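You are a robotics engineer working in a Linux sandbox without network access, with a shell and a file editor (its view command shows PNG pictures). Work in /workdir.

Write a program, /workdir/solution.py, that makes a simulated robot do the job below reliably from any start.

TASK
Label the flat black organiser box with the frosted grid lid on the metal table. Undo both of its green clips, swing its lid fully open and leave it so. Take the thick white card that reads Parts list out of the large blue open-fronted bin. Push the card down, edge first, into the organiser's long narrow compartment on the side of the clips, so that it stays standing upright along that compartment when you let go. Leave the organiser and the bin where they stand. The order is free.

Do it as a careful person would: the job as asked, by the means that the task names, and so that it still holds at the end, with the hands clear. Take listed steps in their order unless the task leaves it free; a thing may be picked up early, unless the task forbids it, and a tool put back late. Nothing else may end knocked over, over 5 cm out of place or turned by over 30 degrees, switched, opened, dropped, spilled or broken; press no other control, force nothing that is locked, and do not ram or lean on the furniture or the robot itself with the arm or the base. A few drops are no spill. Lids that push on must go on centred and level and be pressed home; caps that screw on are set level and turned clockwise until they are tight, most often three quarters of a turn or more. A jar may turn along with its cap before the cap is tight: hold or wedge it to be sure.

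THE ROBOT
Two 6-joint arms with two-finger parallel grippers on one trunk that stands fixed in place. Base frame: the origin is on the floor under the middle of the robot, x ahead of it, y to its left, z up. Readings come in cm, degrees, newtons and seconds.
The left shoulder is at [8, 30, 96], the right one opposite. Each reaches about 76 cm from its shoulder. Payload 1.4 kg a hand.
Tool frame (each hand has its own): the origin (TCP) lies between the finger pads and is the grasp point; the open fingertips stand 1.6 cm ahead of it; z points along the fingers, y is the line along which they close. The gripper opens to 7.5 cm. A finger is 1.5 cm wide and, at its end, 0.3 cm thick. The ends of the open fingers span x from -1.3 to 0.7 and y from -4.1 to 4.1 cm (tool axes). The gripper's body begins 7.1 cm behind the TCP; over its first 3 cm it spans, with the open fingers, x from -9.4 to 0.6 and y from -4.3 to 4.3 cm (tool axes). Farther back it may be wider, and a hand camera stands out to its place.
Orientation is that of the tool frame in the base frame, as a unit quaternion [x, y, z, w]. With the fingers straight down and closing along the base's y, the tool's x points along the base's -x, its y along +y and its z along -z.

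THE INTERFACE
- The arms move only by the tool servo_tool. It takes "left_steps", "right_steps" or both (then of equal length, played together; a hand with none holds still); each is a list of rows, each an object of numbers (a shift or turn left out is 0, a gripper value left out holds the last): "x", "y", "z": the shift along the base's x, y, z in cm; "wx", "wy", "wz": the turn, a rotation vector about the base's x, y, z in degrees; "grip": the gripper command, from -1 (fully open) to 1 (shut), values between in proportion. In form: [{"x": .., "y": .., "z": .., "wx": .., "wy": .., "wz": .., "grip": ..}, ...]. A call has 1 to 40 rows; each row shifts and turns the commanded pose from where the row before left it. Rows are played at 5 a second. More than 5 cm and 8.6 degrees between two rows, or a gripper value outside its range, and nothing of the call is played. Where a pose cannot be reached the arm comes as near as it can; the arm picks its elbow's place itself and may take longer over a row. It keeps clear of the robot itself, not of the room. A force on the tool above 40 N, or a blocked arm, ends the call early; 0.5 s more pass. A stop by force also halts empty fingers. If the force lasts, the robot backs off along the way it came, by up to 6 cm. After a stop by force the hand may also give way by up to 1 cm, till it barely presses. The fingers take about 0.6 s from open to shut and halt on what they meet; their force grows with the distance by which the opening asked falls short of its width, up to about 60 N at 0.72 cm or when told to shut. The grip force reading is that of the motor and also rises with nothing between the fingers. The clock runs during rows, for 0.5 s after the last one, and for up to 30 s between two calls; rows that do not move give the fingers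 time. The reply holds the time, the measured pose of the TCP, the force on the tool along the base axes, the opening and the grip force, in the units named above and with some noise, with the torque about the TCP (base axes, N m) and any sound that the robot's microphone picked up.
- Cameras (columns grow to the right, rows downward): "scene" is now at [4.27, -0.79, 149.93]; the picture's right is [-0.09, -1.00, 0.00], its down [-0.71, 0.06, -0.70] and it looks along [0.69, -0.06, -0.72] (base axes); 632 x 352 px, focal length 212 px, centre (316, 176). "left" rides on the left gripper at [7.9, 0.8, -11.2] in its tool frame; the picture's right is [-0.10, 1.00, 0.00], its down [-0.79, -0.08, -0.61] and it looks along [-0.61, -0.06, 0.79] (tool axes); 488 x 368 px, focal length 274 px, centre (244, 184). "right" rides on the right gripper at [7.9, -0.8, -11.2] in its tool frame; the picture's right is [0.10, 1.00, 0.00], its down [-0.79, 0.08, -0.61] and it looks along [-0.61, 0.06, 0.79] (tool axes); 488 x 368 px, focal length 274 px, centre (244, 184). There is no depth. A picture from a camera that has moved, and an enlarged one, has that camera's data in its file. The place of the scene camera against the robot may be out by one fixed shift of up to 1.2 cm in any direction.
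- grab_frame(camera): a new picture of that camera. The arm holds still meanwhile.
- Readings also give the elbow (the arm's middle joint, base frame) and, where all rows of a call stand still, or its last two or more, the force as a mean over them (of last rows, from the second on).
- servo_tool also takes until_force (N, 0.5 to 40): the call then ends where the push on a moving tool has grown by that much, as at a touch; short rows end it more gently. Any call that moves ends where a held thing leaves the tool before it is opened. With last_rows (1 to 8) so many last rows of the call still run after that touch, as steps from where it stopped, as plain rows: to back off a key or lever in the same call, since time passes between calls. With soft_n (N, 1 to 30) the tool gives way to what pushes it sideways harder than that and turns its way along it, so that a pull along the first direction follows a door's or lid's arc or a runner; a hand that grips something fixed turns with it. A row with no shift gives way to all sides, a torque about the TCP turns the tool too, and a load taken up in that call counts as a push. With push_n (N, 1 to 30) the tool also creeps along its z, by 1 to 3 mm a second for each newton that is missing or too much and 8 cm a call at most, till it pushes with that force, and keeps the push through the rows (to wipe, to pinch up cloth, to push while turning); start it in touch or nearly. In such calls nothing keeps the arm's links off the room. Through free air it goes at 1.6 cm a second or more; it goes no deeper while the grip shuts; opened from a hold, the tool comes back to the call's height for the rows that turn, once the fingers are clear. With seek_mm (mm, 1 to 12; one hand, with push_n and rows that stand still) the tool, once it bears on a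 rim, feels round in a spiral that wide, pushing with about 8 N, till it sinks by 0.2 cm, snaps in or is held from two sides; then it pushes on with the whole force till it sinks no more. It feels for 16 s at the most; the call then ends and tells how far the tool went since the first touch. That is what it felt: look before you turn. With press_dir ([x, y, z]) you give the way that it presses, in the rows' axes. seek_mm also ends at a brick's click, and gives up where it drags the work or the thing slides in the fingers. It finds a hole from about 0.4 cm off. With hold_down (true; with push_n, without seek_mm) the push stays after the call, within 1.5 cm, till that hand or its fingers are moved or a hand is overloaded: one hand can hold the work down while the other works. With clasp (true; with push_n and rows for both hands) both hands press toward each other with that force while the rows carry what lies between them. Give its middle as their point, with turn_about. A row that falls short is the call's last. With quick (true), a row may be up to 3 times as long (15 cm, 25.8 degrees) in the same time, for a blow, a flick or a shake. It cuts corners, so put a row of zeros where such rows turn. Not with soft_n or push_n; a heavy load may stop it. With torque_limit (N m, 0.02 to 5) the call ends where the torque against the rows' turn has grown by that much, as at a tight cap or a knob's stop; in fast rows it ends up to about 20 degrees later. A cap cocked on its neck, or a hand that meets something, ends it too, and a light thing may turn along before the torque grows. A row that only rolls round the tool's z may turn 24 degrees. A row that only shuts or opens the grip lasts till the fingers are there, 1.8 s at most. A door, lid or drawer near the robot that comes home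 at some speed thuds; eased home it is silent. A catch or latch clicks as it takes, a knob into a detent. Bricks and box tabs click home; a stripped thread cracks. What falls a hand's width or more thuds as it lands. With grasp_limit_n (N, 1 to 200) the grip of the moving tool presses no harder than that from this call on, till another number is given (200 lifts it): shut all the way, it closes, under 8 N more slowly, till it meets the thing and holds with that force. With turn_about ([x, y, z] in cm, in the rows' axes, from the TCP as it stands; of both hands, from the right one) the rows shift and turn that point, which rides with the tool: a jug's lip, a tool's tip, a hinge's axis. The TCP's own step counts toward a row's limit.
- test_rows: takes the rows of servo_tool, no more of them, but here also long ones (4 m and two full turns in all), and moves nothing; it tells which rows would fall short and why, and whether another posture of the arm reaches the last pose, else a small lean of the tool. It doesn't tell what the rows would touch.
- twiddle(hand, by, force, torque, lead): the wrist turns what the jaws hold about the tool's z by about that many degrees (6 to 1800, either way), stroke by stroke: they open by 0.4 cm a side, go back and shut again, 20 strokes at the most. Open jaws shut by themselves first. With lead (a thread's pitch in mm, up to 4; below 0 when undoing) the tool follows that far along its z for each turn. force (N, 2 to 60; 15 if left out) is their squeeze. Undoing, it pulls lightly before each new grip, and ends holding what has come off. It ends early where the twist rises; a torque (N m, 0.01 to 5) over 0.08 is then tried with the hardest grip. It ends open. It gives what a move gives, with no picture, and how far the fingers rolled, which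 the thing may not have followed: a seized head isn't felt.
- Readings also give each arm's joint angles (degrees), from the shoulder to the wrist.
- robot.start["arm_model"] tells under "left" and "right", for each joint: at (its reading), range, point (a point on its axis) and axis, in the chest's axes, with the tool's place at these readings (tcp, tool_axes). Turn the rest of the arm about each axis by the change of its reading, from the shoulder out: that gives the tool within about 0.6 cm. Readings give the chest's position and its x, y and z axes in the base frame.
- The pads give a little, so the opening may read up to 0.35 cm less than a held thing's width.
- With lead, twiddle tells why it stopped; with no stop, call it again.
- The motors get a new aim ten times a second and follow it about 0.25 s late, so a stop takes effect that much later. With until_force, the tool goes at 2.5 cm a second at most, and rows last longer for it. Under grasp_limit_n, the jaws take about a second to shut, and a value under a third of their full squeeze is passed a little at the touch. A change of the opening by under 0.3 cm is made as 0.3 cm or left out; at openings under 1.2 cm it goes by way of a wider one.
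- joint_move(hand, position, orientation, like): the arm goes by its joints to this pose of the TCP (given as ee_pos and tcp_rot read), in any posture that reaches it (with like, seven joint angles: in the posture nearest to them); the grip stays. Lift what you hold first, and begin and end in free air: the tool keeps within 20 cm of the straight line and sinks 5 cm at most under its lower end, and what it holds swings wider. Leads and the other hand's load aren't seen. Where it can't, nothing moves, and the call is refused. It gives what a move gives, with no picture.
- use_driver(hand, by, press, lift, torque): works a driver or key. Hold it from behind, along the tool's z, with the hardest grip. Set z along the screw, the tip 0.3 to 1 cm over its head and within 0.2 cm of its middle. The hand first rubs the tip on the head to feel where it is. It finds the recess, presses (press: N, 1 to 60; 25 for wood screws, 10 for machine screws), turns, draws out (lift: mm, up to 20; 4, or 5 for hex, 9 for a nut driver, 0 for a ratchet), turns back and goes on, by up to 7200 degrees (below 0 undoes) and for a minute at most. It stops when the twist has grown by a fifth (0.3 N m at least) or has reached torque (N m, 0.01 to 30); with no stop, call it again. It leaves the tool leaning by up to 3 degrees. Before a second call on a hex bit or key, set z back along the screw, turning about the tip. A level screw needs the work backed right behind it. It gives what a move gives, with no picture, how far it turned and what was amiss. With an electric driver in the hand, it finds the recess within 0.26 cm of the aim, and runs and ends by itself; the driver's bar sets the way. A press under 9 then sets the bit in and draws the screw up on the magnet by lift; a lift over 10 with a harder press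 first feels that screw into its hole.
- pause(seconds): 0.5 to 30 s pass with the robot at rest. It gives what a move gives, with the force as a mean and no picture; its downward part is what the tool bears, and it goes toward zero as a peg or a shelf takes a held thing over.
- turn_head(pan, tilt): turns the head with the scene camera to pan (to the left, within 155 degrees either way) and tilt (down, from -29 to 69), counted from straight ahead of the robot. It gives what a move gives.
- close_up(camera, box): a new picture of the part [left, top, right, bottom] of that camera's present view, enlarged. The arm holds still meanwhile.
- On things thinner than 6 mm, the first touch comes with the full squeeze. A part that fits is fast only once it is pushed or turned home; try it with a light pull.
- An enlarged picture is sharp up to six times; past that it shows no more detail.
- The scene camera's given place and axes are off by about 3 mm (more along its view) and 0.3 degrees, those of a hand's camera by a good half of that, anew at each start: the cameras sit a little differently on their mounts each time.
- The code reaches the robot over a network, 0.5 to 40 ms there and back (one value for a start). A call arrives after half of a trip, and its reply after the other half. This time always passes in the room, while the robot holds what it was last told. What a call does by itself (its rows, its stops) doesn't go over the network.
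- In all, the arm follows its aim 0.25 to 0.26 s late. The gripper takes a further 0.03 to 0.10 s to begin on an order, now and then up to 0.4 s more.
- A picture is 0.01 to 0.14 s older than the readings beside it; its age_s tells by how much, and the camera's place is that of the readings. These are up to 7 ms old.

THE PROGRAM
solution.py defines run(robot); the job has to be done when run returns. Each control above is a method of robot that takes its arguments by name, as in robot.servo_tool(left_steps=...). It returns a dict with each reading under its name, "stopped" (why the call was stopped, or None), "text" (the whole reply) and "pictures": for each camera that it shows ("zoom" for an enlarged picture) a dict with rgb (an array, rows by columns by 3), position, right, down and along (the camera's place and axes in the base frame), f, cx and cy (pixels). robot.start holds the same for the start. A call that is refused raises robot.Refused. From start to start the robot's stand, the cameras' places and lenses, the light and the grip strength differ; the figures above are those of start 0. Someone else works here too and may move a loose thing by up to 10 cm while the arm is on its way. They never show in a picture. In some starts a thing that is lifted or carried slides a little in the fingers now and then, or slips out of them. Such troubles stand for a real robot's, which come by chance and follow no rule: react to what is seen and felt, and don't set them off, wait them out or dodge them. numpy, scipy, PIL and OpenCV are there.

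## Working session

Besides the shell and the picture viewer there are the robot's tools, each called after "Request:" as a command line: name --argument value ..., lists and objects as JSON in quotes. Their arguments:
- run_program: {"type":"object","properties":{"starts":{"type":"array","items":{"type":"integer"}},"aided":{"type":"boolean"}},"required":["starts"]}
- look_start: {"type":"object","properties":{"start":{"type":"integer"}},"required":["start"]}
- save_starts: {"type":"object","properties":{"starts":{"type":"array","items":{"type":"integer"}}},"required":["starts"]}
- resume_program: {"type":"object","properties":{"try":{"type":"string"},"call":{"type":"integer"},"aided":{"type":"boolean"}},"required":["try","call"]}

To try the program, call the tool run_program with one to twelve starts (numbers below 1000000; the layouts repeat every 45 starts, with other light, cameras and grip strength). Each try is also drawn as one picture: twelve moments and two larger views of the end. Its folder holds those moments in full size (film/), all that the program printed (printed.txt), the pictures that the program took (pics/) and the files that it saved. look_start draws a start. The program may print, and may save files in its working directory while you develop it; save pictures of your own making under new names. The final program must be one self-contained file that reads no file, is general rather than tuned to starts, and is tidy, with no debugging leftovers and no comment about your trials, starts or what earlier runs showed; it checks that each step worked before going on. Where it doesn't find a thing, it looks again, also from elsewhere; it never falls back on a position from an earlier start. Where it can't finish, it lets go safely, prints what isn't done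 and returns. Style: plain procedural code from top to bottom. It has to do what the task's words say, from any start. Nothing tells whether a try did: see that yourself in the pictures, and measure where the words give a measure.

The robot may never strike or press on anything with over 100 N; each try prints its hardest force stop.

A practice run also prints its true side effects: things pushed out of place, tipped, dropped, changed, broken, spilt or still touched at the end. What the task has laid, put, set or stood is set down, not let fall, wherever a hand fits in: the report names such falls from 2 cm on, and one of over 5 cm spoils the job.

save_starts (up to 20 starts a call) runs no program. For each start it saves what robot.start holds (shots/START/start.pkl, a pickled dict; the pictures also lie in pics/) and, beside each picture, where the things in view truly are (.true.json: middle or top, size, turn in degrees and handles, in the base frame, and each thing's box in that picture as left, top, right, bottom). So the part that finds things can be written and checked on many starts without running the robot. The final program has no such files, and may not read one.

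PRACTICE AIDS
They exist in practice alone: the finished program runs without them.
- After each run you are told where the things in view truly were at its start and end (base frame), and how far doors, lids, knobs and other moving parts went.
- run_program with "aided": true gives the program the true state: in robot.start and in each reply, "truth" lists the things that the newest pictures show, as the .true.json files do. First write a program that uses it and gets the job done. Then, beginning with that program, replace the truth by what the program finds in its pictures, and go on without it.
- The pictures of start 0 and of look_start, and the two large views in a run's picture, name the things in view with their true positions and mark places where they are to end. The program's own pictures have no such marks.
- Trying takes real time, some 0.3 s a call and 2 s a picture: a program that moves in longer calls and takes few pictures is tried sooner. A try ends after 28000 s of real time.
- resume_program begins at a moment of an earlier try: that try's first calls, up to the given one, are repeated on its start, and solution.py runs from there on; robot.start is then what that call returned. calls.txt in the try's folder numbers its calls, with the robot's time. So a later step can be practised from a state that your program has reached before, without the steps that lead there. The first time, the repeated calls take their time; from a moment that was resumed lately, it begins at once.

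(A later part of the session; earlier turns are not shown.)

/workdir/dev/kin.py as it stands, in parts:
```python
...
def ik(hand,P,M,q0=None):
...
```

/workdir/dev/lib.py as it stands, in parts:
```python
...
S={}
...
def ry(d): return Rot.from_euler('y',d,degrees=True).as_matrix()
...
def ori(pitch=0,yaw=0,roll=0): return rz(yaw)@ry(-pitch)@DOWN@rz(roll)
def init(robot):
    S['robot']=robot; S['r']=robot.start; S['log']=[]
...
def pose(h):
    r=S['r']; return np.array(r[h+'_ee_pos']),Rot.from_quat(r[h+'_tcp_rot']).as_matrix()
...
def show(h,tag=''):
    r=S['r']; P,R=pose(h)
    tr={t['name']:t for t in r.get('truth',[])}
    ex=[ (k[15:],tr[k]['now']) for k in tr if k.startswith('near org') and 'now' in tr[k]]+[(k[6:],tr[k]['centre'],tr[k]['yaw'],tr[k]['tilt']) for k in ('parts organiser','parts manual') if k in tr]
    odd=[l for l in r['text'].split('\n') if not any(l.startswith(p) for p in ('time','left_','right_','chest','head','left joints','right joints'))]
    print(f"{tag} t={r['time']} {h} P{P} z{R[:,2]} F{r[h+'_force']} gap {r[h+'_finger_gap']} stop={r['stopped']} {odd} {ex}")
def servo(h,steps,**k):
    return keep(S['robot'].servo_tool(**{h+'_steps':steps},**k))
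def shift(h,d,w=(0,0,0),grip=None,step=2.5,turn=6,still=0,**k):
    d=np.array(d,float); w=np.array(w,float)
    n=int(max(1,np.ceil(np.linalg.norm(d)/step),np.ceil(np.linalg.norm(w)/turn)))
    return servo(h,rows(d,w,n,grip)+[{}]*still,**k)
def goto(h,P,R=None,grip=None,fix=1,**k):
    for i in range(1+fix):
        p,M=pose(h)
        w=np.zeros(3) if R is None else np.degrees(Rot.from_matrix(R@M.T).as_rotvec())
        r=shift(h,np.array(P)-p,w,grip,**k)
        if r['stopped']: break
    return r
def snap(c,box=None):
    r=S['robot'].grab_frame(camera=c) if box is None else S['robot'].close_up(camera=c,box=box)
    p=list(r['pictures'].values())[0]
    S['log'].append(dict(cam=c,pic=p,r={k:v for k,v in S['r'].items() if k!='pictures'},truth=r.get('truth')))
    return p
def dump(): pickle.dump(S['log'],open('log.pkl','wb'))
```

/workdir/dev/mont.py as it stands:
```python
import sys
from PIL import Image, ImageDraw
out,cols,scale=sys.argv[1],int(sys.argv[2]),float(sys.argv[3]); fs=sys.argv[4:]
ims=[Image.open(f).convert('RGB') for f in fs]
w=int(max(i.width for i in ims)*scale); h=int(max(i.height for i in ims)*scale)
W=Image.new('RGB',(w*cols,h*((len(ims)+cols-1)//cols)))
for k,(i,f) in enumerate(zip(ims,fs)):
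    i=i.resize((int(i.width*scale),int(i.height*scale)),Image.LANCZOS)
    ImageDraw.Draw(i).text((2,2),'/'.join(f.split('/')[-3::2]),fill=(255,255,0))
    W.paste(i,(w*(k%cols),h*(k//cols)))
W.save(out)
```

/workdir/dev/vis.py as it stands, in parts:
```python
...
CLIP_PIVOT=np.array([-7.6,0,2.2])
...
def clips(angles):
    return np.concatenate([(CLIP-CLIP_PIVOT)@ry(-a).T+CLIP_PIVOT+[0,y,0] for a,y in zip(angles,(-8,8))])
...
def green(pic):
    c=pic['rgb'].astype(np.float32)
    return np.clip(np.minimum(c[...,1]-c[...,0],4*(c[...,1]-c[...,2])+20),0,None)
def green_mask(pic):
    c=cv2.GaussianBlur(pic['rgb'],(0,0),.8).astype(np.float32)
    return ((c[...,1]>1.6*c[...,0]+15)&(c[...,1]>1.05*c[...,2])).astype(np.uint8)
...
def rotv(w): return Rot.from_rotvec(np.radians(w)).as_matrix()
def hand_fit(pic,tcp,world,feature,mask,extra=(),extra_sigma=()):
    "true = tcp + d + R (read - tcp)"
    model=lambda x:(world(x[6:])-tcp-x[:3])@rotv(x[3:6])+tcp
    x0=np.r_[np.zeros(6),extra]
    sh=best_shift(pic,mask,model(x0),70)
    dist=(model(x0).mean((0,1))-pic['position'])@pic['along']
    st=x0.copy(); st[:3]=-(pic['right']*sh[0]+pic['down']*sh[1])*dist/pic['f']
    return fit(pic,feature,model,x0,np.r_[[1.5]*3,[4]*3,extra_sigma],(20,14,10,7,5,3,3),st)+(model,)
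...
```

View /workdir/tmp/a.png

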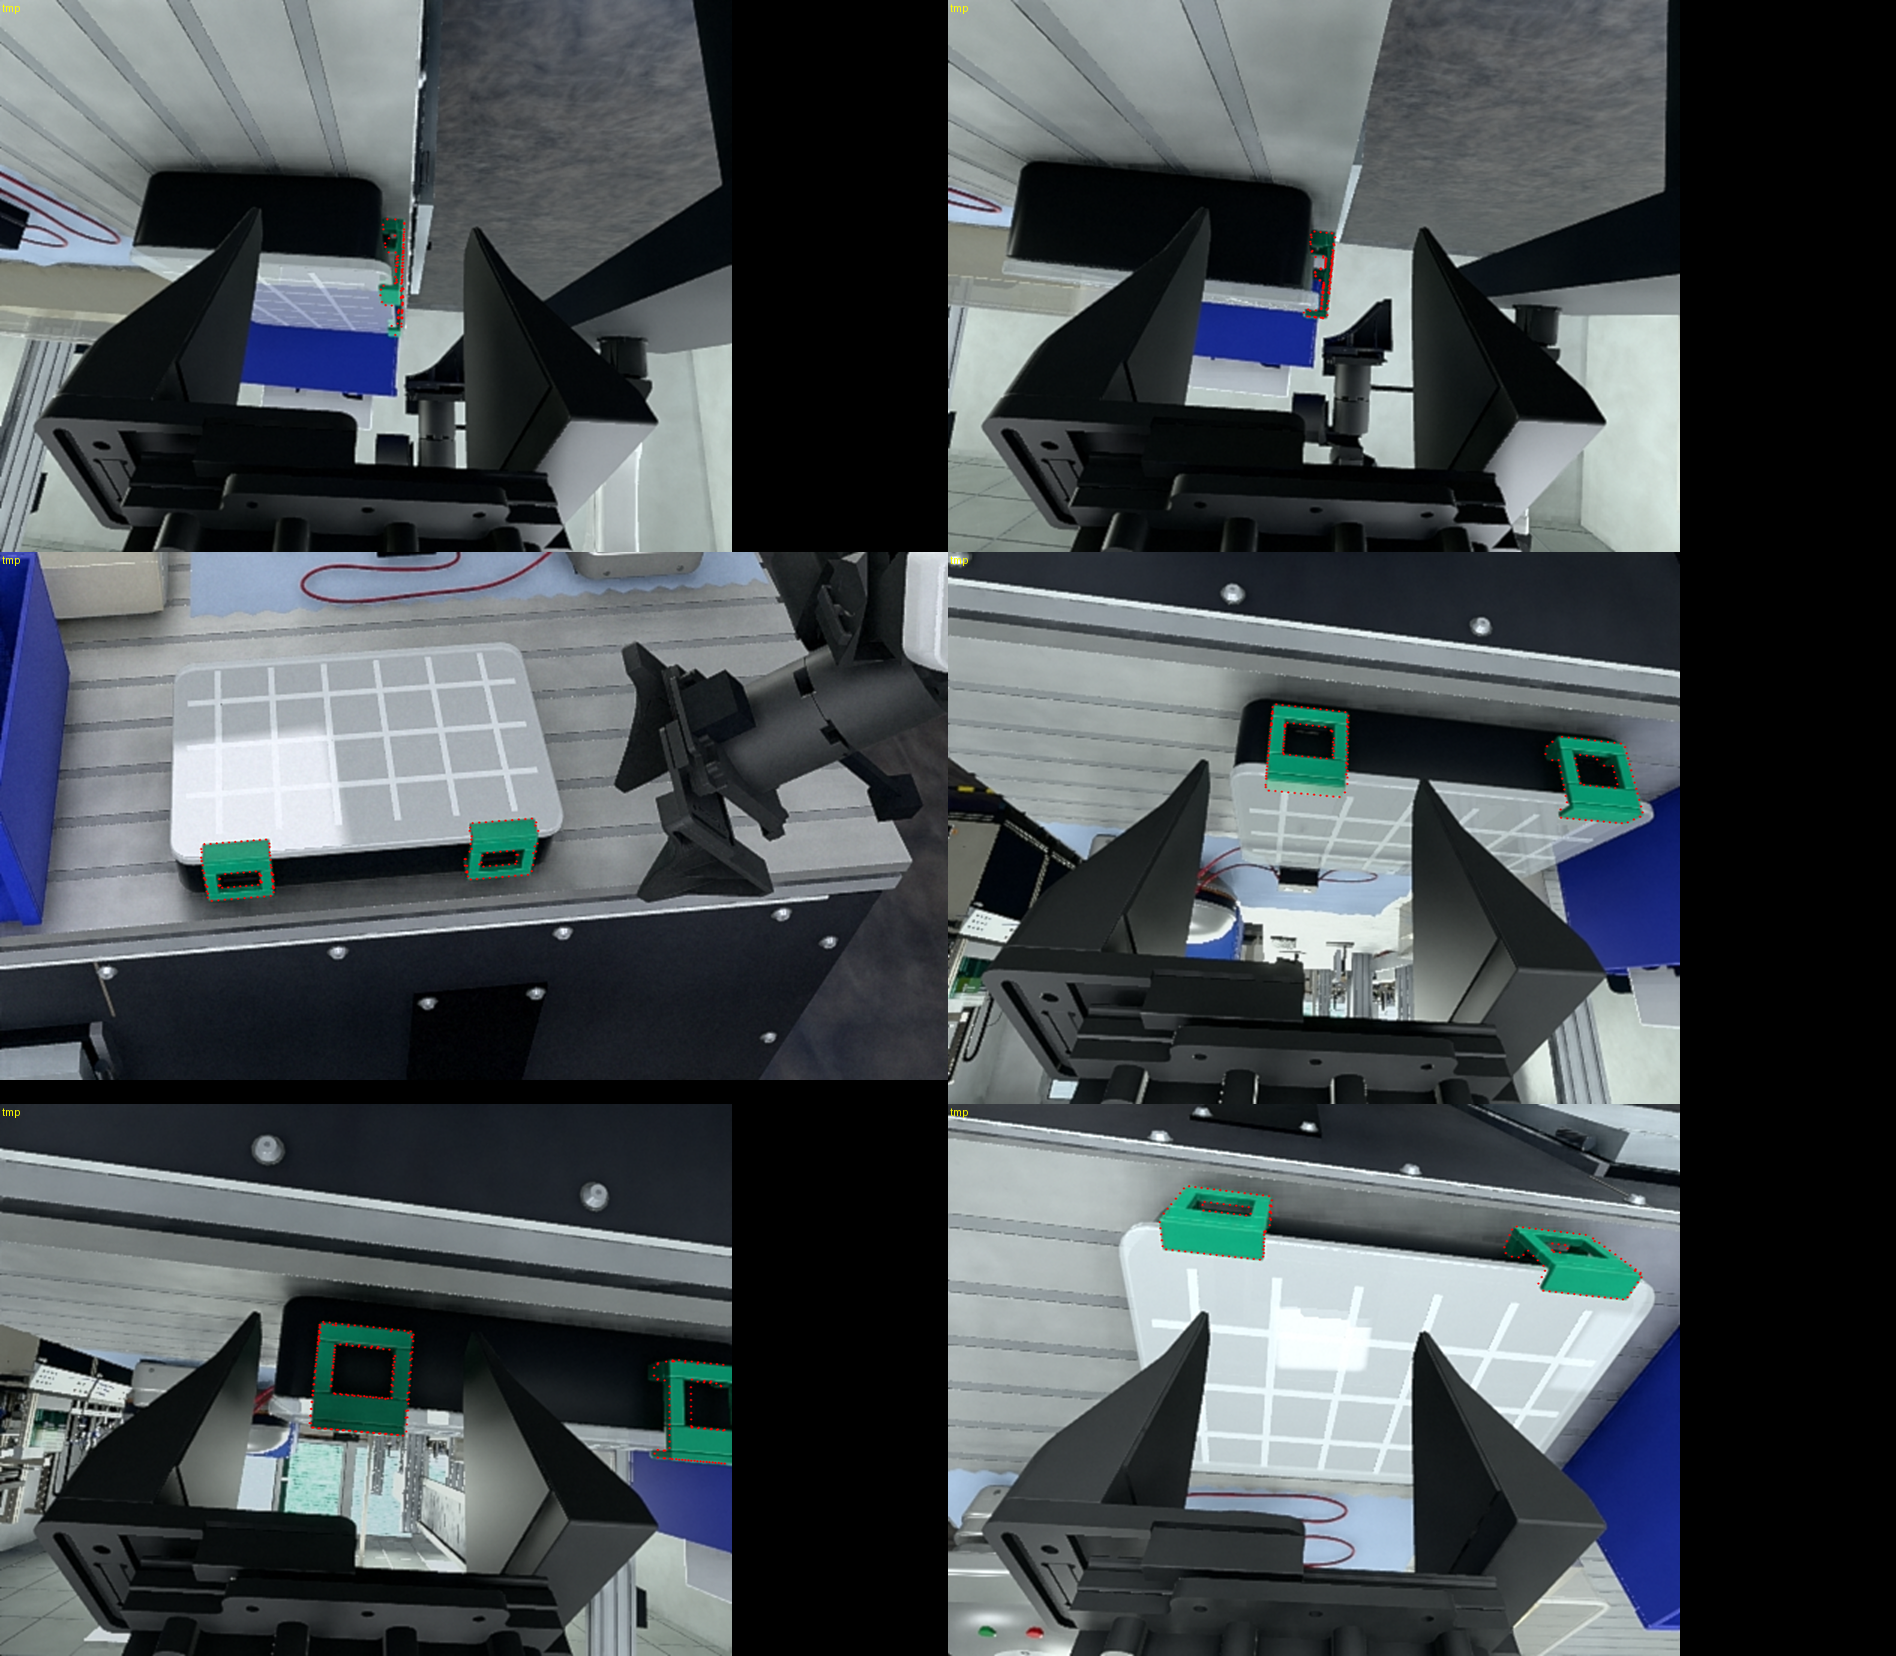

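```bash
cd /workdir; cat > dev/k2.py <<'EOF'
import sys; sys.path.insert(0,'dev')
from kin import *
np.set_printoptions(precision=1,suppress=True,linewidth=150)
for hand in ('right','left'):
  for x,y in ((41.5,-13),(41.5,3),(46.5,-23),(46.5,-7),(46.5,-2),(51.5,-18),(51.5,-2)):
    out=[]
    for yaw in (0,45,90,-45,-90):
        for pit in range(-20,70,5):
            M=Rot.from_euler('y',-pit,degrees=True).as_matrix()@ori(0,yaw)
            if ik(hand,np.array([x+.5,y,93.5]),M)[1]<.05: break
        out.append((yaw,pit))
    print(hand,x,y,out)
EOF
python3 dev/k2.py
cat > dev/e2.py <<'EOF'
def run(robot):
    init(robot); h='right'; O=np.array([49,-5,85.])
    goto(h,[39.5,-30,97],ori(10),fix=0); 
    goto(h,[42,-13,95],ori(10)); show(h)
    pic=snap(h); x,q,n,model=hand_fit(pic,pose(h)[0],lambda e:clips((0,0))+O,green(pic),green_mask(pic)); print(x,q,n)
    R=rotv(x[3:6]).T@ori(5)
    goto(h,O+[-6,-8,8.5]-x[:3],R,grip=1,fix=2); show(h)
    snap(h); snap('scene',[300,175,390,245])
    shift(h,[0,0,-2],step=.2,until_force=4); show(h,'touch')
    snap(h,[164,100,324,220])
    for i in range(16):
        shift(h,[-.3,0,0],still=2); show(h,'pull'); print(S['r']['right_mean force'])
        if i in (3,7,15): snap('scene',[300,175,390,245])
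    shift(h,[0,0,4]); show(h); snap(h)
    dump()
EOF
cat dev/lib.py dev/vis.py dev/e2.py > solution.py
```

```text
right 41.5 -13 [(0, -5), (45, -5), (90, -5), (-45, -5), (-90, -10)]
right 41.5 3 [(0, 15), (45, 15), (90, 15), (-45, 5), (-90, 65)]
right 46.5 -23 [(0, 0), (45, 0), (90, -5), (-45, 0), (-90, -5)]
right 46.5 -7 [(0, 10), (45, 10), (90, 5), (-45, 5), (-90, 0)]
right 46.5 -2 [(0, 15), (45, 15), (90, 15), (-45, 10), (-90, 55)]
right 51.5 -18 [(0, 10), (45, 10), (90, 5), (-45, 5), (-90, 0)]
right 51.5 -2 [(0, 25), (45, 30), (90, 25), (-45, 20), (-90, 35)]
left 41.5 -13 [(0, 40), (45, 25), (90, 65), (-45, 45), (-90, 45)]
left 41.5 3 [(0, 5), (45, 0), (90, 60), (-45, 5), (-90, 5)]
left 46.5 -23 [(0, 65), (45, 65), (90, 65), (-45, 65), (-90, 65)]
left 46.5 -7 [(0, 30), (45, 25), (90, 65), (-45, 35), (-90, 35)]
left 46.5 -2 [(0, 20), (45, 15), (90, 60), (-45, 25), (-90, 20)]
left 51.5 -18 [(0, 65), (45, 60), (90, 65), (-45, 65), (-90, 65)]
left 51.5 -2 [(0, 35), (45, 25), (90, 50), (-45, 35), (-90, 30)]
```

Request:
run_program --starts '[0]' --aided true

```text
start 0: the program ran to its end; ended at 26 s after 32 calls; force stops 0; side effects: none; picture: runs/008_start0/film.png
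truly, at the start (base frame, cm): near organiser front clip middle [40.7, -13.0, 89.3], turned to 0.0 degrees (shut 0.0, open 75.0); near organiser rear clip middle [40.7, 3.0, 89.3], turned to 0.0 degrees (shut 0.0, open 75.0); near organiser lid middle [48.6, -5.0, 90.4], turned to -0.0 degrees (shut 0.0, open 105.0); parts manual middle [51.0, 18.9, 93.6], turned -90.0 degrees; stacking bin middle [51.0, 27.0, 91.2], turned -90.0 degrees; parts organiser middle [49.0, -5.0, 87.5], turned 0.0 degrees; front pull cord middle [68.7, -12.5, 86.1]; lid pull block middle [73.5, -11.2, 86.8], turned -90.0 degrees; waffle iron lid middle [79.5, -29.6, 92.5], turned to -0.0 degrees (shut 0.0, open 100.0); waffle iron middle [79.9, -29.6, 87.7], turned -90.0 degrees; rear pull cord middle [75.5, -11.0, 86.2]; browning dial middle [80.5, -29.6, 95.4], turned to 0.0 degrees (shut 0.0, open 240.0); paper towel middle [82.8, -29.0, 85.0], its own corners [[65.8, -18.0, 85.0], [65.8, -40.0, 85.0], [99.8, -40.0, 85.0], [99.8, -18.0, 85.0]], 100% lying open; round flask middle [71.8, 44.5, 91.8], turned -90.0 degrees; control cabinet door middle [38.0, 42.1, 47.0], turned to 0.0 degrees (shut 0.0, open 115.0)
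truly, at the end (base frame, cm): near organiser front clip middle [40.7, -13.0, 89.3], turned to 0.0 degrees (shut 0.0, open 75.0); near organiser rear clip middle [40.7, 3.0, 89.3], turned to 0.0 degrees (shut 0.0, open 75.0); near organiser lid middle [48.6, -5.0, 90.4], turned to -0.0 degrees (shut 0.0, open 105.0); parts manual middle [51.0, 18.9, 93.6], turned -90.0 degrees; parts organiser middle [49.0, -5.0, 87.5], turned 0.0 degrees; stacking bin middle [51.0, 27.0, 91.2], turned -90.0 degrees; front pull cord middle [68.7, -12.5, 86.1]; lid pull block middle [73.5, -11.2, 86.8], turned -90.0 degrees; rear pull cord middle [75.5, -11.0, 86.2]; round flask middle [71.8, 44.5, 91.8], turned -90.0 degrees; control cabinet door middle [38.0, 42.1, 47.0], turned to 0.0 degrees (shut 0.0, open 115.0); waffle iron lid middle [79.5, -29.6, 92.5], turned to -0.0 degrees (shut 0.0, open 100.0)
truly, parts that move: near organiser front clip turns from 0 (shut) to 75 (open) degrees: 0 at the start, 0 to 0.3 on the way, 0 at the end; near organiser rear clip turns from 0 (shut) to 75 (open) degrees: 0 at the start, 0 to 0 on the way, 0 at the end; near organiser lid turns from 0 (shut) to 105 (open) degrees: -0 at the start, -0 to -0 on the way, -0 at the end; waffle iron lid turns from 0 (shut) to 100 (open) degrees: -0 at the start, -0 to -0 on the way, -0 at the end; browning dial turns from 0 (shut) to 240 (open) degrees: 0 at the start, 0 to 0 on the way, 0 at the end; control cabinet door turns from 0 (shut) to 115 (open) degrees: 0 at the start, 0 to 0 on the way, 0 at the end
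] [('front clip', 0.0), ('rear clip', 0.0), ('lid', -0.0), ('organiser', [49.0, -5.0, 87.5], 0.0, 0), ('manual', [51.0, 18.9, 93.6], -90.0, 0)]
[6.37, 1.73, 1.29]
pull t=17.6 right P[ 40.61 -13.15  93.09] z[ 0.07 -0.02 -1.  ] F[5.0, 1.2, 1.1] gap 0.0 stop=None [] [('front clip', 0.0), ('rear clip', 0.0), ('lid', -0.0), ('organiser', [49.0, -5.0, 87.5], 0.0, 0), ('manual', [51.0, 18.9, 93.6], -90.0, 0)]
[6.58, 2.24, 1.05]
pull t=18.7 right P[ 40.33 -13.11  93.08] z[ 0.07 -0.02 -1.  ] F[4.7, 1.7, 1.1] gap 0.0 stop=None [] [('front clip', 0.0), ('rear clip', 0.0), ('lid', -0.0), ('organiser', [49.0, -5.0, 87.5], 0.0, 0), ('manual', [51.0, 18.9, 93.6], -90.0, 0)]
[6.27, 2.18, 1.21]
pull t=19.8 right P[ 39.93 -13.22  93.04] z[ 0.07 -0.02 -1.  ] F[4.9, 0.8, 1.0] gap 0.0 stop=None [] [('front clip', 0.0), ('rear clip', 0.0), ('lid', -0.0), ('organiser', [49.0, -5.0, 87.5], 0.0, 0), ('manual', [51.0, 18.9, 93.6], -90.0, 0)]
[6.48, 2.08, 0.87]
pull t=20.9 right P[ 39.69 -13.3   93.06] z[ 0.07 -0.02 -1.  ] F[5.3, 1.5, 0.6] gap 0.0 stop=None [] [('front clip', 0.0), ('rear clip', 0.0), ('lid', -0.0), ('organiser', [49.0, -5.0, 87.5], 0.0, 0), ('manual', [51.0, 18.9, 93.6], -90.0, 0)]
[6.15, 2.33, 0.91]
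pull t=22.1 right P[ 39.36 -13.26  93.04] z[ 0.07 -0.02 -1.  ] F[4.4, 1.7, 0.7] gap 0.0 stop=None [] [('front clip', 0.0), ('rear clip', 0.0), ('lid', -0.0), ('organiser', [49.0, -5.0, 87.5], 0.0, 0), ('manual', [51.0, 18.9, 93.6], -90.0, 0)]
[5.89, 2.34, 0.99]
pull t=23.2 right P[ 39.15 -13.23  93.  ] z[ 0.07 -0.02 -1.  ] F[4.8, 1.2, 0.2] gap 0.0 stop=None [] [('front clip', 0.0), ('rear clip', 0.0), ('lid', -0.0), ('organiser', [49.0, -5.0, 87.5], 0.0, 0), ('manual', [51.0, 18.9, 93.6], -90.0, 0)]
[5.65, 1.81, 1.1]
pull t=24.3 right P[ 38.84 -13.2   93.  ] z[ 0.07 -0.02 -1.  ] F[4.7, 1.1, 0.2] gap 0.0 stop=None [] [('front clip', 0.0), ('rear clip', 0.0), ('lid', -0.0), ('organiser', [49.0, -5.0, 87.5], 0.0, 0), ('manual', [51.0, 18.9, 93.6], -90.0, 0)]
[5.54, 1.94, 1.11]
pull t=25.4 right P[ 38.52 -13.2   92.98] z[ 0.07 -0.02 -1.  ] F[5.7, 2.3, 0.8] gap 0.0 stop=None [] [('front clip', 0.0), ('rear clip', 0.0), ('lid', -0.0), ('organiser', [49.0, -5.0, 87.5], 0.0, 0), ('manual', [51.0, 18.9, 93.6], -90.0, 0)]
[6.17, 2.53, 0.89]
 t=26.3 right P[ 38.34 -13.24  96.68] z[ 0.07 -0.02 -1.  ] F[-0.6, -1.2, -3.0] gap 0.0 stop=None [] [('front clip', 0.0), ('rear clip', 0.0), ('lid', -0.0), ('organiser', [49.0, -5.0, 87.5], 0.0, 0), ('manual', [51.0, 18.9, 93.6], -90.0, 0)]
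```

```bash
cd /workdir; cut -c1-150 runs/008_start0/printed.txt | head -20; python3 dev/mont.py tmp/a.png 3 1 $(ls runs/008_start0/pics/*.png | grep -v 000_)
```

```text
 t=4.0 right P[ 42.   -12.99  95.1 ] z[ 0.18 -0.   -0.98] F[6.4, 1.3, 2.7] gap 7.51 stop=None [] [('front clip', 0.0), ('rear clip', 0.0), ('lid', -0.
[-0.07 -0.05  0.13  0.93  0.27  1.1 ] 0.9655172413793104 145
 t=6.7 right P[ 43.07 -12.99  93.36] z[ 0.09 -0.01 -1.  ] F[-8.8, -3.3, -3.9] gap 0.0 stop=None [] [('front clip', 0.0), ('rear clip', 0.0), ('lid', -
touch t=7.5 right P[ 43.05 -12.96  93.47] z[ 0.09 -0.01 -1.  ] F[-8.7, -3.8, -2.5] gap 0.0 stop=stopped in row 1 (right hand): the force on the tool c
pull t=8.6 right P[ 43.05 -12.95  93.46] z[ 0.09 -0.01 -1.  ] F[2.3, 0.9, 1.6] gap 0.0 stop=None [] [('front clip', 0.0), ('rear clip', 0.0), ('lid', 
[3.88, 1.82, 2.04]
pull t=9.8 right P[ 42.63 -13.08  92.93] z[ 0.07 -0.02 -1.  ] F[4.4, 1.8, 1.2] gap 0.0 stop=None [] [('front clip', 0.0), ('rear clip', 0.0), ('lid', 
[5.43, 2.43, 1.47]
pull t=10.9 right P[ 42.43 -13.12  92.86] z[ 0.07 -0.02 -1.  ] F[4.3, 1.8, 0.8] gap 0.0 stop=None [] [('front clip', 0.0), ('rear clip', 0.0), ('lid',
[7.52, 3.0, 1.43]
pull t=12.0 right P[ 42.15 -13.16  92.99] z[ 0.07 -0.02 -1.  ] F[5.0, 1.6, 1.0] gap 0.0 stop=None [] [('front clip', 0.0), ('rear clip', 0.0), ('lid',
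[6.64, 2.28, 1.16]
pull t=13.1 right P[ 42.07 -13.1   93.03] z[ 0.08 -0.02 -1.  ] F[6.0, 1.7, 0.9] gap 0.0 stop=None [] [('front clip', 0.3), ('rear clip', 0.0), ('lid',
[7.76, 2.21, 1.3]
pull t=14.2 right P[ 41.58 -13.08  93.07] z[ 0.07 -0.02 -1.  ] F[5.5, 2.7, 0.0] gap 0.0 stop=None [] [('front clip', 0.0), ('rear clip', 0.0), ('lid',
[6.23, 2.33, 0.84]
pull t=15.3 right P[ 41.27 -13.17  93.05] z[ 0.07 -0.02 -1.  ] F[5.3, 1.7, 0.4] gap 0.0 stop=None [] [('front clip', 0.0), ('rear clip', 0.0), ('lid',
[7.07, 2.22, 1.53]
pull t=16.5 right P[ 40.98 -13.1   93.01] z[ 0.07 -0.02 -1.  ] F[4.6, 1.9, 0.3] gap 0.0 stop=None [] [('front clip', 0.0), ('rear clip', 0.0), ('lid',
[6.37, 1.73, 1.29]
```

View /workdir/tmp/a.png

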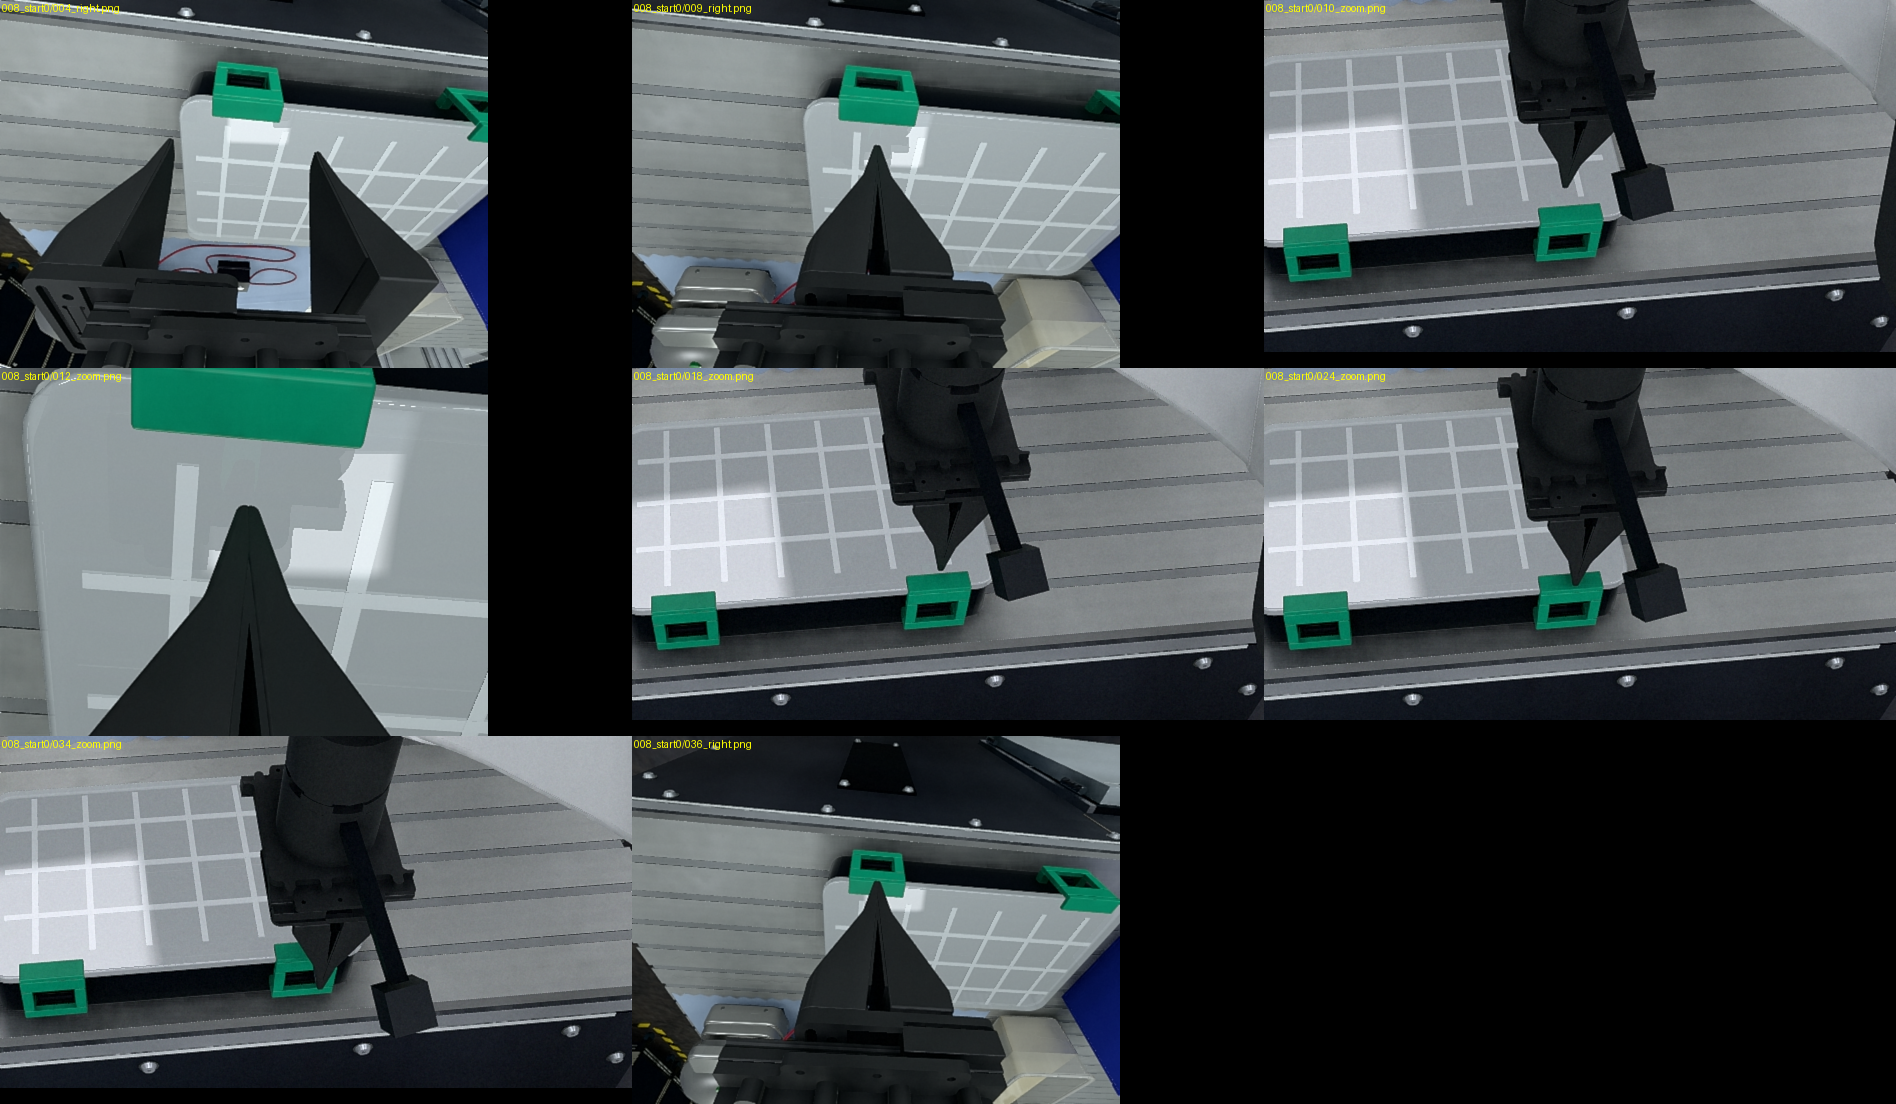

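```bash
cd /workdir; grep touch runs/008_start0/printed.txt | cut -c1-400; python3 - <<'EOF'
import re
s=open('dev/lib.py').read()
s=s.replace("""ex=[ (k[15:],tr[k]['now'])""","""ex=[ (tr[k]['now'])""").replace("[(k[6:],tr[k]['centre']","[(k[6:9],tr[k]['centre']")
open('dev/lib.py','w').write(s)
EOF
cat > dev/e2.py <<'EOF'
def run(robot):
    init(robot); h='right'; O=np.array([49,-5,85.])
    goto(h,[39.5,-30,97],ori(10),fix=0); 
    goto(h,[42,-13,95],ori(10)); show(h)
    pic=snap(h); x,q,n,model=hand_fit(pic,pose(h)[0],lambda e:clips((0,0))+O,green(pic),green_mask(pic)); print(x,q,n)
    R=rotv(x[3:6]).T@ori(5)
    goto(h,O+[-6,-8,8.5]-x[:3],R,grip=1,fix=2); show(h)
    for i in range(6):
        shift(h,[0,0,-.3]); show(h,'down')
    for i in range(16):
        shift(h,[-.3,0,0]); show(h,'pull')
        if i in (7,15): snap('scene',[300,175,390,245])
    shift(h,[0,0,4]); show(h); snap(h)
    dump()
EOF
cat dev/lib.py dev/vis.py dev/e2.py > solution.py
```

```text
touch t=7.5 right P[ 43.05 -12.96  93.47] z[ 0.09 -0.01 -1.  ] F[-8.7, -3.8, -2.5] gap 0.0 stop=stopped in row 1 (right hand): the force on the tool changed by as much as was asked; the commanded pose now lies on the row's line, as far along as the tool got ["stopped in row 1 (right hand): the force on the tool changed by as much as was asked; the commanded pose now lies on the row's line, as far 
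```

Request:
run_program --starts '[0]' --aided true

```text
start 0: the program ran to its end; ended at 23 s after 33 calls; force stops 0; side effects: none; picture: runs/009_start0/film.png
truly, at the start (base frame, cm): near organiser front clip middle [40.7, -13.0, 89.3], turned to 0.0 degrees (shut 0.0, open 75.0); near organiser rear clip middle [40.7, 3.0, 89.3], turned to 0.0 degrees (shut 0.0, open 75.0); near organiser lid middle [48.6, -5.0, 90.4], turned to -0.0 degrees (shut 0.0, open 105.0); parts manual middle [51.0, 18.9, 93.6], turned -90.0 degrees; stacking bin middle [51.0, 27.0, 91.2], turned -90.0 degrees; parts organiser middle [49.0, -5.0, 87.5], turned 0.0 degrees; front pull cord middle [68.7, -12.5, 86.1]; lid pull block middle [73.5, -11.2, 86.8], turned -90.0 degrees; waffle iron lid middle [79.5, -29.6, 92.5], turned to -0.0 degrees (shut 0.0, open 100.0); waffle iron middle [79.9, -29.6, 87.7], turned -90.0 degrees; rear pull cord middle [75.5, -11.0, 86.2]; browning dial middle [80.5, -29.6, 95.4], turned to 0.0 degrees (shut 0.0, open 240.0); paper towel middle [82.8, -29.0, 85.0], its own corners [[65.8, -18.0, 85.0], [65.8, -40.0, 85.0], [99.8, -40.0, 85.0], [99.8, -18.0, 85.0]], 100% lying open; round flask middle [71.8, 44.5, 91.8], turned -90.0 degrees; control cabinet door middle [38.0, 42.1, 47.0], turned to 0.0 degrees (shut 0.0, open 115.0)
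truly, at the end (base frame, cm): near organiser front clip middle [38.7, -12.9, 89.3], turned to 0.0 degrees (shut 0.0, open 75.0); near organiser rear clip middle [39.8, 3.1, 89.3], turned to 0.0 degrees (shut 0.0, open 75.0); near organiser lid middle [47.2, -5.5, 90.4], turned to -0.0 degrees (shut 0.0, open 105.0); parts manual middle [51.0, 18.9, 93.6], turned -90.0 degrees; parts organiser middle [47.6, -5.5, 87.5], turned -4.0 degrees; stacking bin middle [51.0, 27.0, 91.2], turned -90.0 degrees; front pull cord middle [68.7, -12.5, 86.1]; lid pull block middle [73.5, -11.2, 86.8], turned -90.0 degrees; rear pull cord middle [75.5, -11.0, 86.2]; round flask middle [71.8, 44.5, 91.8], turned -90.0 degrees; waffle iron lid middle [79.5, -29.6, 92.5], turned to -0.0 degrees (shut 0.0, open 100.0); control cabinet door middle [38.0, 42.1, 47.0], turned to 0.0 degrees (shut 0.0, open 115.0); waffle iron middle [79.9, -29.6, 87.7], turned -90.0 degrees
truly, parts that move: near organiser front clip turns from 0 (shut) to 75 (open) degrees: 0 at the start, 0 to 0 on the way, 0 at the end; near organiser rear clip turns from 0 (shut) to 75 (open) degrees: 0 at the start, 0 to 0 on the way, 0 at the end; near organiser lid turns from 0 (shut) to 105 (open) degrees: -0 at the start, -0 to -0 on the way, -0 at the end; waffle iron lid turns from 0 (shut) to 100 (open) degrees: -0 at the start, -0 to -0 on the way, -0 at the end; browning dial turns from 0 (shut) to 240 (open) degrees: 0 at the start, 0 to 0 on the way, 0 at the end; control cabinet door turns from 0 (shut) to 115 (open) degrees: 0 at the start, 0 to 0 on the way, 0 at the end
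-12.81  92.48] z[ 0.14  0.   -0.99] F[6.8, 1.4, 5.9] gap 0.0 stop=None [] [0.0, 0.0, -0.0, ('org', [49.0, -5.0, 87.5], 0.0, 0), ('man', [51.0, 18.9, 93.6], -90.0, 0)]
pull t=15.3 right P[ 42.97 -12.81  92.47] z[ 0.14  0.01 -0.99] F[5.9, 1.9, 5.1] gap 0.0 stop=None [] [0.0, 0.0, -0.0, ('org', [49.0, -5.0, 87.5], 0.0, 0), ('man', [51.0, 18.9, 93.6], -90.0, 0)]
pull t=16.0 right P[ 42.89 -12.83  92.48] z[ 0.15  0.01 -0.99] F[6.5, 1.7, 4.6] gap 0.0 stop=None [] [0.0, 0.0, -0.0, ('org', [49.0, -5.0, 87.5], 0.0, 0), ('man', [51.0, 18.9, 93.6], -90.0, 0)]
pull t=16.7 right P[ 42.85 -12.82  92.47] z[ 0.16  0.01 -0.99] F[6.6, 0.8, 5.1] gap 0.0 stop=None [] [0.0, 0.0, -0.0, ('org', [49.0, -5.0, 87.5], 0.0, 0), ('man', [51.0, 18.9, 93.6], -90.0, 0)]
pull t=17.4 right P[ 42.81 -12.82  92.47] z[ 0.17  0.01 -0.99] F[6.9, 0.8, 6.7] gap 0.0 stop=None [] [0.0, 0.0, -0.0, ('org', [49.0, -5.0, 87.5], 0.0, 0), ('man', [51.0, 18.9, 93.6], -90.0, 0)]
pull t=18.2 right P[ 42.78 -12.8   92.46] z[ 0.18  0.01 -0.98] F[9.3, 1.7, 5.4] gap 0.0 stop=None [] [0.0, 0.0, -0.0, ('org', [49.0, -5.0, 87.5], 0.0, 0), ('man', [51.0, 18.9, 93.6], -90.0, 0)]
pull t=18.9 right P[ 42.52 -12.84  92.46] z[ 0.18  0.01 -0.98] F[6.9, 1.3, 4.6] gap 0.0 stop=None [] [0.0, 0.0, -0.0, ('org', [48.9, -5.0, 87.5], 0.0, 0), ('man', [51.0, 18.9, 93.6], -90.0, 0)]
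pull t=19.6 right P[ 42.31 -12.81  92.46] z[ 0.19  0.01 -0.98] F[7.5, 0.8, 4.7] gap 0.0 stop=None [] [0.0, 0.0, -0.0, ('org', [48.9, -5.0, 87.5], -1.0, 0), ('man', [51.0, 18.9, 93.6], -90.0, 0)]
pull t=20.3 right P[ 42.06 -12.77  92.46] z[ 0.19  0.01 -0.98] F[6.5, 0.8, 4.7] gap 0.0 stop=None [] [0.0, 0.0, -0.0, ('org', [48.8, -5.1, 87.5], -1.0, 0), ('man', [51.0, 18.9, 93.6], -90.0, 0)]
pull t=21.0 right P[ 41.71 -12.74  92.46] z[ 0.19  0.01 -0.98] F[6.7, 0.2, 4.8] gap 0.0 stop=None [] [0.0, 0.0, -0.0, ('org', [48.6, -5.1, 87.5], -1.0, 0), ('man', [51.0, 18.9, 93.6], -90.0, 0)]
pull t=21.7 right P[ 41.48 -12.71  92.47] z[ 0.19  0.01 -0.98] F[6.3, 0.2, 5.0] gap 0.0 stop=None [] [0.0, 0.0, -0.0, ('org', [48.6, -5.2, 87.5], -2.0, 0), ('man', [51.0, 18.9, 93.6], -90.0, 0)]
pull t=22.4 right P[ 41.11 -12.69  92.46] z[ 0.19  0.01 -0.98] F[6.2, 1.0, 5.2] gap 0.0 stop=None [] [0.0, 0.0, -0.0, ('org', [48.4, -5.2, 87.5], -3.0, 0), ('man', [51.0, 18.9, 93.6], -90.0, 0)]
 t=23.4 right P[ 38.71 -13.44  95.26] z[ 0.09 -0.03 -1.  ] F[-4.0, -3.5, -2.6] gap 0.0 stop=None [] [0.0, 0.0, -0.0, ('org', [47.6, -5.5, 87.5], -4.0, 0), ('man', [51.0, 18.9, 93.6], -90.0, 0)]
```

```bash
cd /workdir; R=$(ls -d runs/* | tail -1); cut -c1-200 $R/printed.txt | head -40; python3 dev/mont.py tmp/a.png 3 1 $(ls $R/pics/*.png | grep -v 000_)
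```

```text
 t=4.0 right P[ 42.   -12.99  95.1 ] z[ 0.18 -0.   -0.98] F[6.4, 1.3, 2.7] gap 7.51 stop=None [] [0.0, 0.0, -0.0, ('org', [49.0, -5.0, 87.5], 0.0, 0), ('man', [51.0, 18.9, 93.6], -90.0, 0)]
[-0.07 -0.05  0.13  0.93  0.27  1.1 ] 0.9655172413793104 145
 t=6.7 right P[ 43.11 -12.94  93.32] z[ 0.09 -0.02 -1.  ] F[-9.5, -3.5, -4.0] gap 0.0 stop=None [] [0.0, 0.0, -0.0, ('org', [49.0, -5.0, 87.5], 0.0, 0), ('man', [51.0, 18.9, 93.6], -90.0, 0)]
down t=7.4 right P[ 43.24 -12.94  93.29] z[ 0.09 -0.02 -1.  ] F[-1.6, -0.1, 1.1] gap 0.0 stop=None [] [0.0, 0.0, -0.0, ('org', [49.0, -5.0, 87.5], 0.0, 0), ('man', [51.0, 18.9, 93.6], -90.0, 0)]
down t=8.1 right P[ 43.24 -12.93  92.96] z[ 0.09 -0.02 -1.  ] F[-0.7, 0.4, 0.3] gap 0.0 stop=None [] [0.0, 0.0, -0.0, ('org', [49.0, -5.0, 87.5], 0.0, 0), ('man', [51.0, 18.9, 93.6], -90.0, 0)]
down t=8.8 right P[ 43.3  -12.92  92.71] z[ 0.09 -0.02 -1.  ] F[0.9, 1.1, 1.3] gap 0.0 stop=None [] [0.0, 0.0, -0.0, ('org', [49.0, -5.0, 87.5], 0.0, 0), ('man', [51.0, 18.9, 93.6], -90.0, 0)]
down t=9.6 right P[ 43.22 -12.96  92.45] z[ 0.09 -0.02 -1.  ] F[-1.8, -0.7, 1.0] gap 0.0 stop=None [] [0.0, 0.0, -0.0, ('org', [49.0, -5.0, 87.5], 0.0, 0), ('man', [51.0, 18.9, 93.6], -90.0, 0)]
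down t=10.3 right P[ 43.22 -12.94  92.45] z[ 0.09 -0.02 -1.  ] F[2.4, 2.3, 4.2] gap 0.0 stop=None [] [0.0, 0.0, -0.0, ('org', [49.0, -5.0, 87.5], 0.0, 0), ('man', [51.0, 18.9, 93.6], -90.0, 0)]
down t=11.0 right P[ 43.22 -12.95  92.44] z[ 0.09 -0.01 -1.  ] F[3.9, 2.2, 6.9] gap 0.0 stop=None [] [0.0, 0.0, -0.0, ('org', [49.0, -5.0, 87.5], 0.0, 0), ('man', [51.0, 18.9, 93.6], -90.0, 0)]
pull t=11.7 right P[ 43.17 -12.91  92.46] z[ 0.1  -0.01 -0.99] F[7.5, 3.4, 6.4] gap 0.0 stop=None [] [0.0, 0.0, -0.0, ('org', [49.0, -5.0, 87.5], 0.0, 0), ('man', [51.0, 18.9, 93.6], -90.0, 0)]
pull t=12.4 right P[ 43.17 -12.96  92.46] z[ 0.11 -0.01 -0.99] F[9.0, 4.2, 6.5] gap 0.0 stop=None [] [0.0, 0.0, -0.0, ('org', [49.0, -5.0, 87.5], 0.0, 0), ('man', [51.0, 18.9, 93.6], -90.0, 0)]
pull t=13.1 right P[ 43.09 -12.82  92.45] z[ 0.12 -0.   -0.99] F[5.6, 2.1, 4.8] gap 0.0 stop=None [] [0.0, 0.0, -0.0, ('org', [49.0, -5.0, 87.5], 0.0, 0), ('man', [51.0, 18.9, 93.6], -90.0, 0)]
pull t=13.8 right P[ 43.05 -12.8   92.45] z[ 0.13  0.   -0.99] F[6.3, 1.6, 5.7] gap 0.0 stop=None [] [0.0, 0.0, -0.0, ('org', [49.0, -5.0, 87.5], 0.0, 0), ('man', [51.0, 18.9, 93.6], -90.0, 0)]
pull t=14.6 right P[ 43.   -12.81  92.48] z[ 0.14  0.   -0.99] F[6.8, 1.4, 5.9] gap 0.0 stop=None [] [0.0, 0.0, -0.0, ('org', [49.0, -5.0, 87.5], 0.0, 0), ('man', [51.0, 18.9, 93.6], -90.0, 0)]
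pull t=15.3 right P[ 42.97 -12.81  92.47] z[ 0.14  0.01 -0.99] F[5.9, 1.9, 5.1] gap 0.0 stop=None [] [0.0, 0.0, -0.0, ('org', [49.0, -5.0, 87.5], 0.0, 0), ('man', [51.0, 18.9, 93.6], -90.0, 0)]
pull t=16.0 right P[ 42.89 -12.83  92.48] z[ 0.15  0.01 -0.99] F[6.5, 1.7, 4.6] gap 0.0 stop=None [] [0.0, 0.0, -0.0, ('org', [49.0, -5.0, 87.5], 0.0, 0), ('man', [51.0, 18.9, 93.6], -90.0, 0)]
pull t=16.7 right P[ 42.85 -12.82  92.47] z[ 0.16  0.01 -0.99] F[6.6, 0.8, 5.1] gap 0.0 stop=None [] [0.0, 0.0, -0.0, ('org', [49.0, -5.0, 87.5], 0.0, 0), ('man', [51.0, 18.9, 93.6], -90.0, 0)]
pull t=17.4 right P[ 42.81 -12.82  92.47] z[ 0.17  0.01 -0.99] F[6.9, 0.8, 6.7] gap 0.0 stop=None [] [0.0, 0.0, -0.0, ('org', [49.0, -5.0, 87.5], 0.0, 0), ('man', [51.0, 18.9, 93.6], -90.0, 0)]
pull t=18.2 right P[ 42.78 -12.8   92.46] z[ 0.18  0.01 -0.98] F[9.3, 1.7, 5.4] gap 0.0 stop=None [] [0.0, 0.0, -0.0, ('org', [49.0, -5.0, 87.5], 0.0, 0), ('man', [51.0, 18.9, 93.6], -90.0, 0)]
pull t=18.9 right P[ 42.52 -12.84  92.46] z[ 0.18  0.01 -0.98] F[6.9, 1.3, 4.6] gap 0.0 stop=None [] [0.0, 0.0, -0.0, ('org', [48.9, -5.0, 87.5], 0.0, 0), ('man', [51.0, 18.9, 93.6], -90.0, 0)]
pull t=19.6 right P[ 42.31 -12.81  92.46] z[ 0.19  0.01 -0.98] F[7.5, 0.8, 4.7] gap 0.0 stop=None [] [0.0, 0.0, -0.0, ('org', [48.9, -5.0, 87.5], -1.0, 0), ('man', [51.0, 18.9, 93.6], -90.0, 0)]
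pull t=20.3 right P[ 42.06 -12.77  92.46] z[ 0.19  0.01 -0.98] F[6.5, 0.8, 4.7] gap 0.0 stop=None [] [0.0, 0.0, -0.0, ('org', [48.8, -5.1, 87.5], -1.0, 0), ('man', [51.0, 18.9, 93.6], -90.0, 0)]
pull t=21.0 right P[ 41.71 -12.74  92.46] z[ 0.19  0.01 -0.98] F[6.7, 0.2, 4.8] gap 0.0 stop=None [] [0.0, 0.0, -0.0, ('org', [48.6, -5.1, 87.5], -1.0, 0), ('man', [51.0, 18.9, 93.6], -90.0, 0)]
pull t=21.7 right P[ 41.48 -12.71  92.47] z[ 0.19  0.01 -0.98] F[6.3, 0.2, 5.0] gap 0.0 stop=None [] [0.0, 0.0, -0.0, ('org', [48.6, -5.2, 87.5], -2.0, 0), ('man', [51.0, 18.9, 93.6], -90.0, 0)]
pull t=22.4 right P[ 41.11 -12.69  92.46] z[ 0.19  0.01 -0.98] F[6.2, 1.0, 5.2] gap 0.0 stop=None [] [0.0, 0.0, -0.0, ('org', [48.4, -5.2, 87.5], -3.0, 0), ('man', [51.0, 18.9, 93.6], -90.0, 0)]
 t=23.4 right P[ 38.71 -13.44  95.26] z[ 0.09 -0.03 -1.  ] F[-4.0, -3.5, -2.6] gap 0.0 stop=None [] [0.0, 0.0, -0.0, ('org', [47.6, -5.5, 87.5], -4.0, 0), ('man', [51.0, 18.9, 93.6], -90.0, 0)]
```

```bash
cd /workdir; cat > dev/e2.py <<'EOF'
def run(robot):
    init(robot); h='right'; O=np.array([49,-5,85.])
    goto(h,[37,-30,97],ori(20),fix=0); 
    goto(h,[36.5,-13,94],ori(35)); show(h)
    pic=snap(h); x,q,n,model=hand_fit(pic,pose(h)[0],lambda e:clips((0,0))+O,green(pic),green_mask(pic)); print(x,q,n)
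    R=rotv(x[3:6]).T@ori(45); z=ori(45)[:,2]
    T=O+[-8.25,-8,5.85]-1.6*z
    goto(h,T-1.5*z-x[:3],R,grip=-.5,fix=1); show(h)
    pic=snap(h); x,q,n,model=hand_fit(pic,pose(h)[0],lambda e:clips((0,0))+O,green(pic),green_mask(pic)); print(x,q,n)
    print('target',T-x[:3])
    goto(h,T-x[:3],R,fix=1,step=.5); show(h)
    snap(h,[164,100,324,220])
    servo(h,[{'grip':1}],grasp_limit_n=20); show(h,'grip')
    snap(h,[164,100,324,220]); snap('scene',[300,175,390,245])
    a=np.radians(np.arange(0,100,7.5)); piv=CLIP_PIVOT; g=np.array([-8.7,0,6.0])-piv
    pts=np.array([ry(-np.degrees(t))@g for t in a])
    for i,d in enumerate(np.diff(pts,axis=0)):
        shift(h,d); show(h,'pull')
        if i in (4,9): snap('scene',[300,175,390,245])
    servo(h,[{'grip':-1}]); show(h)
    shift(h,[-2,0,4]); show(h); snap(h)
    dump()
EOF
cat dev/lib.py dev/vis.py dev/e2.py > solution.py
cat > dev/last.sh <<'EOF'
#!/bin/bash
cd /workdir; R=${1:-$(ls -d runs/* | tail -1)}; echo $R; cut -c1-${W:-230} $R/printed.txt | head -${N:-70}; python3 dev/mont.py tmp/a.png ${C:-3} ${K:-1} $(ls $R/pics/*.png | grep -v 000_)
EOF
chmod +x dev/last.sh
```

```text
(no output)
```

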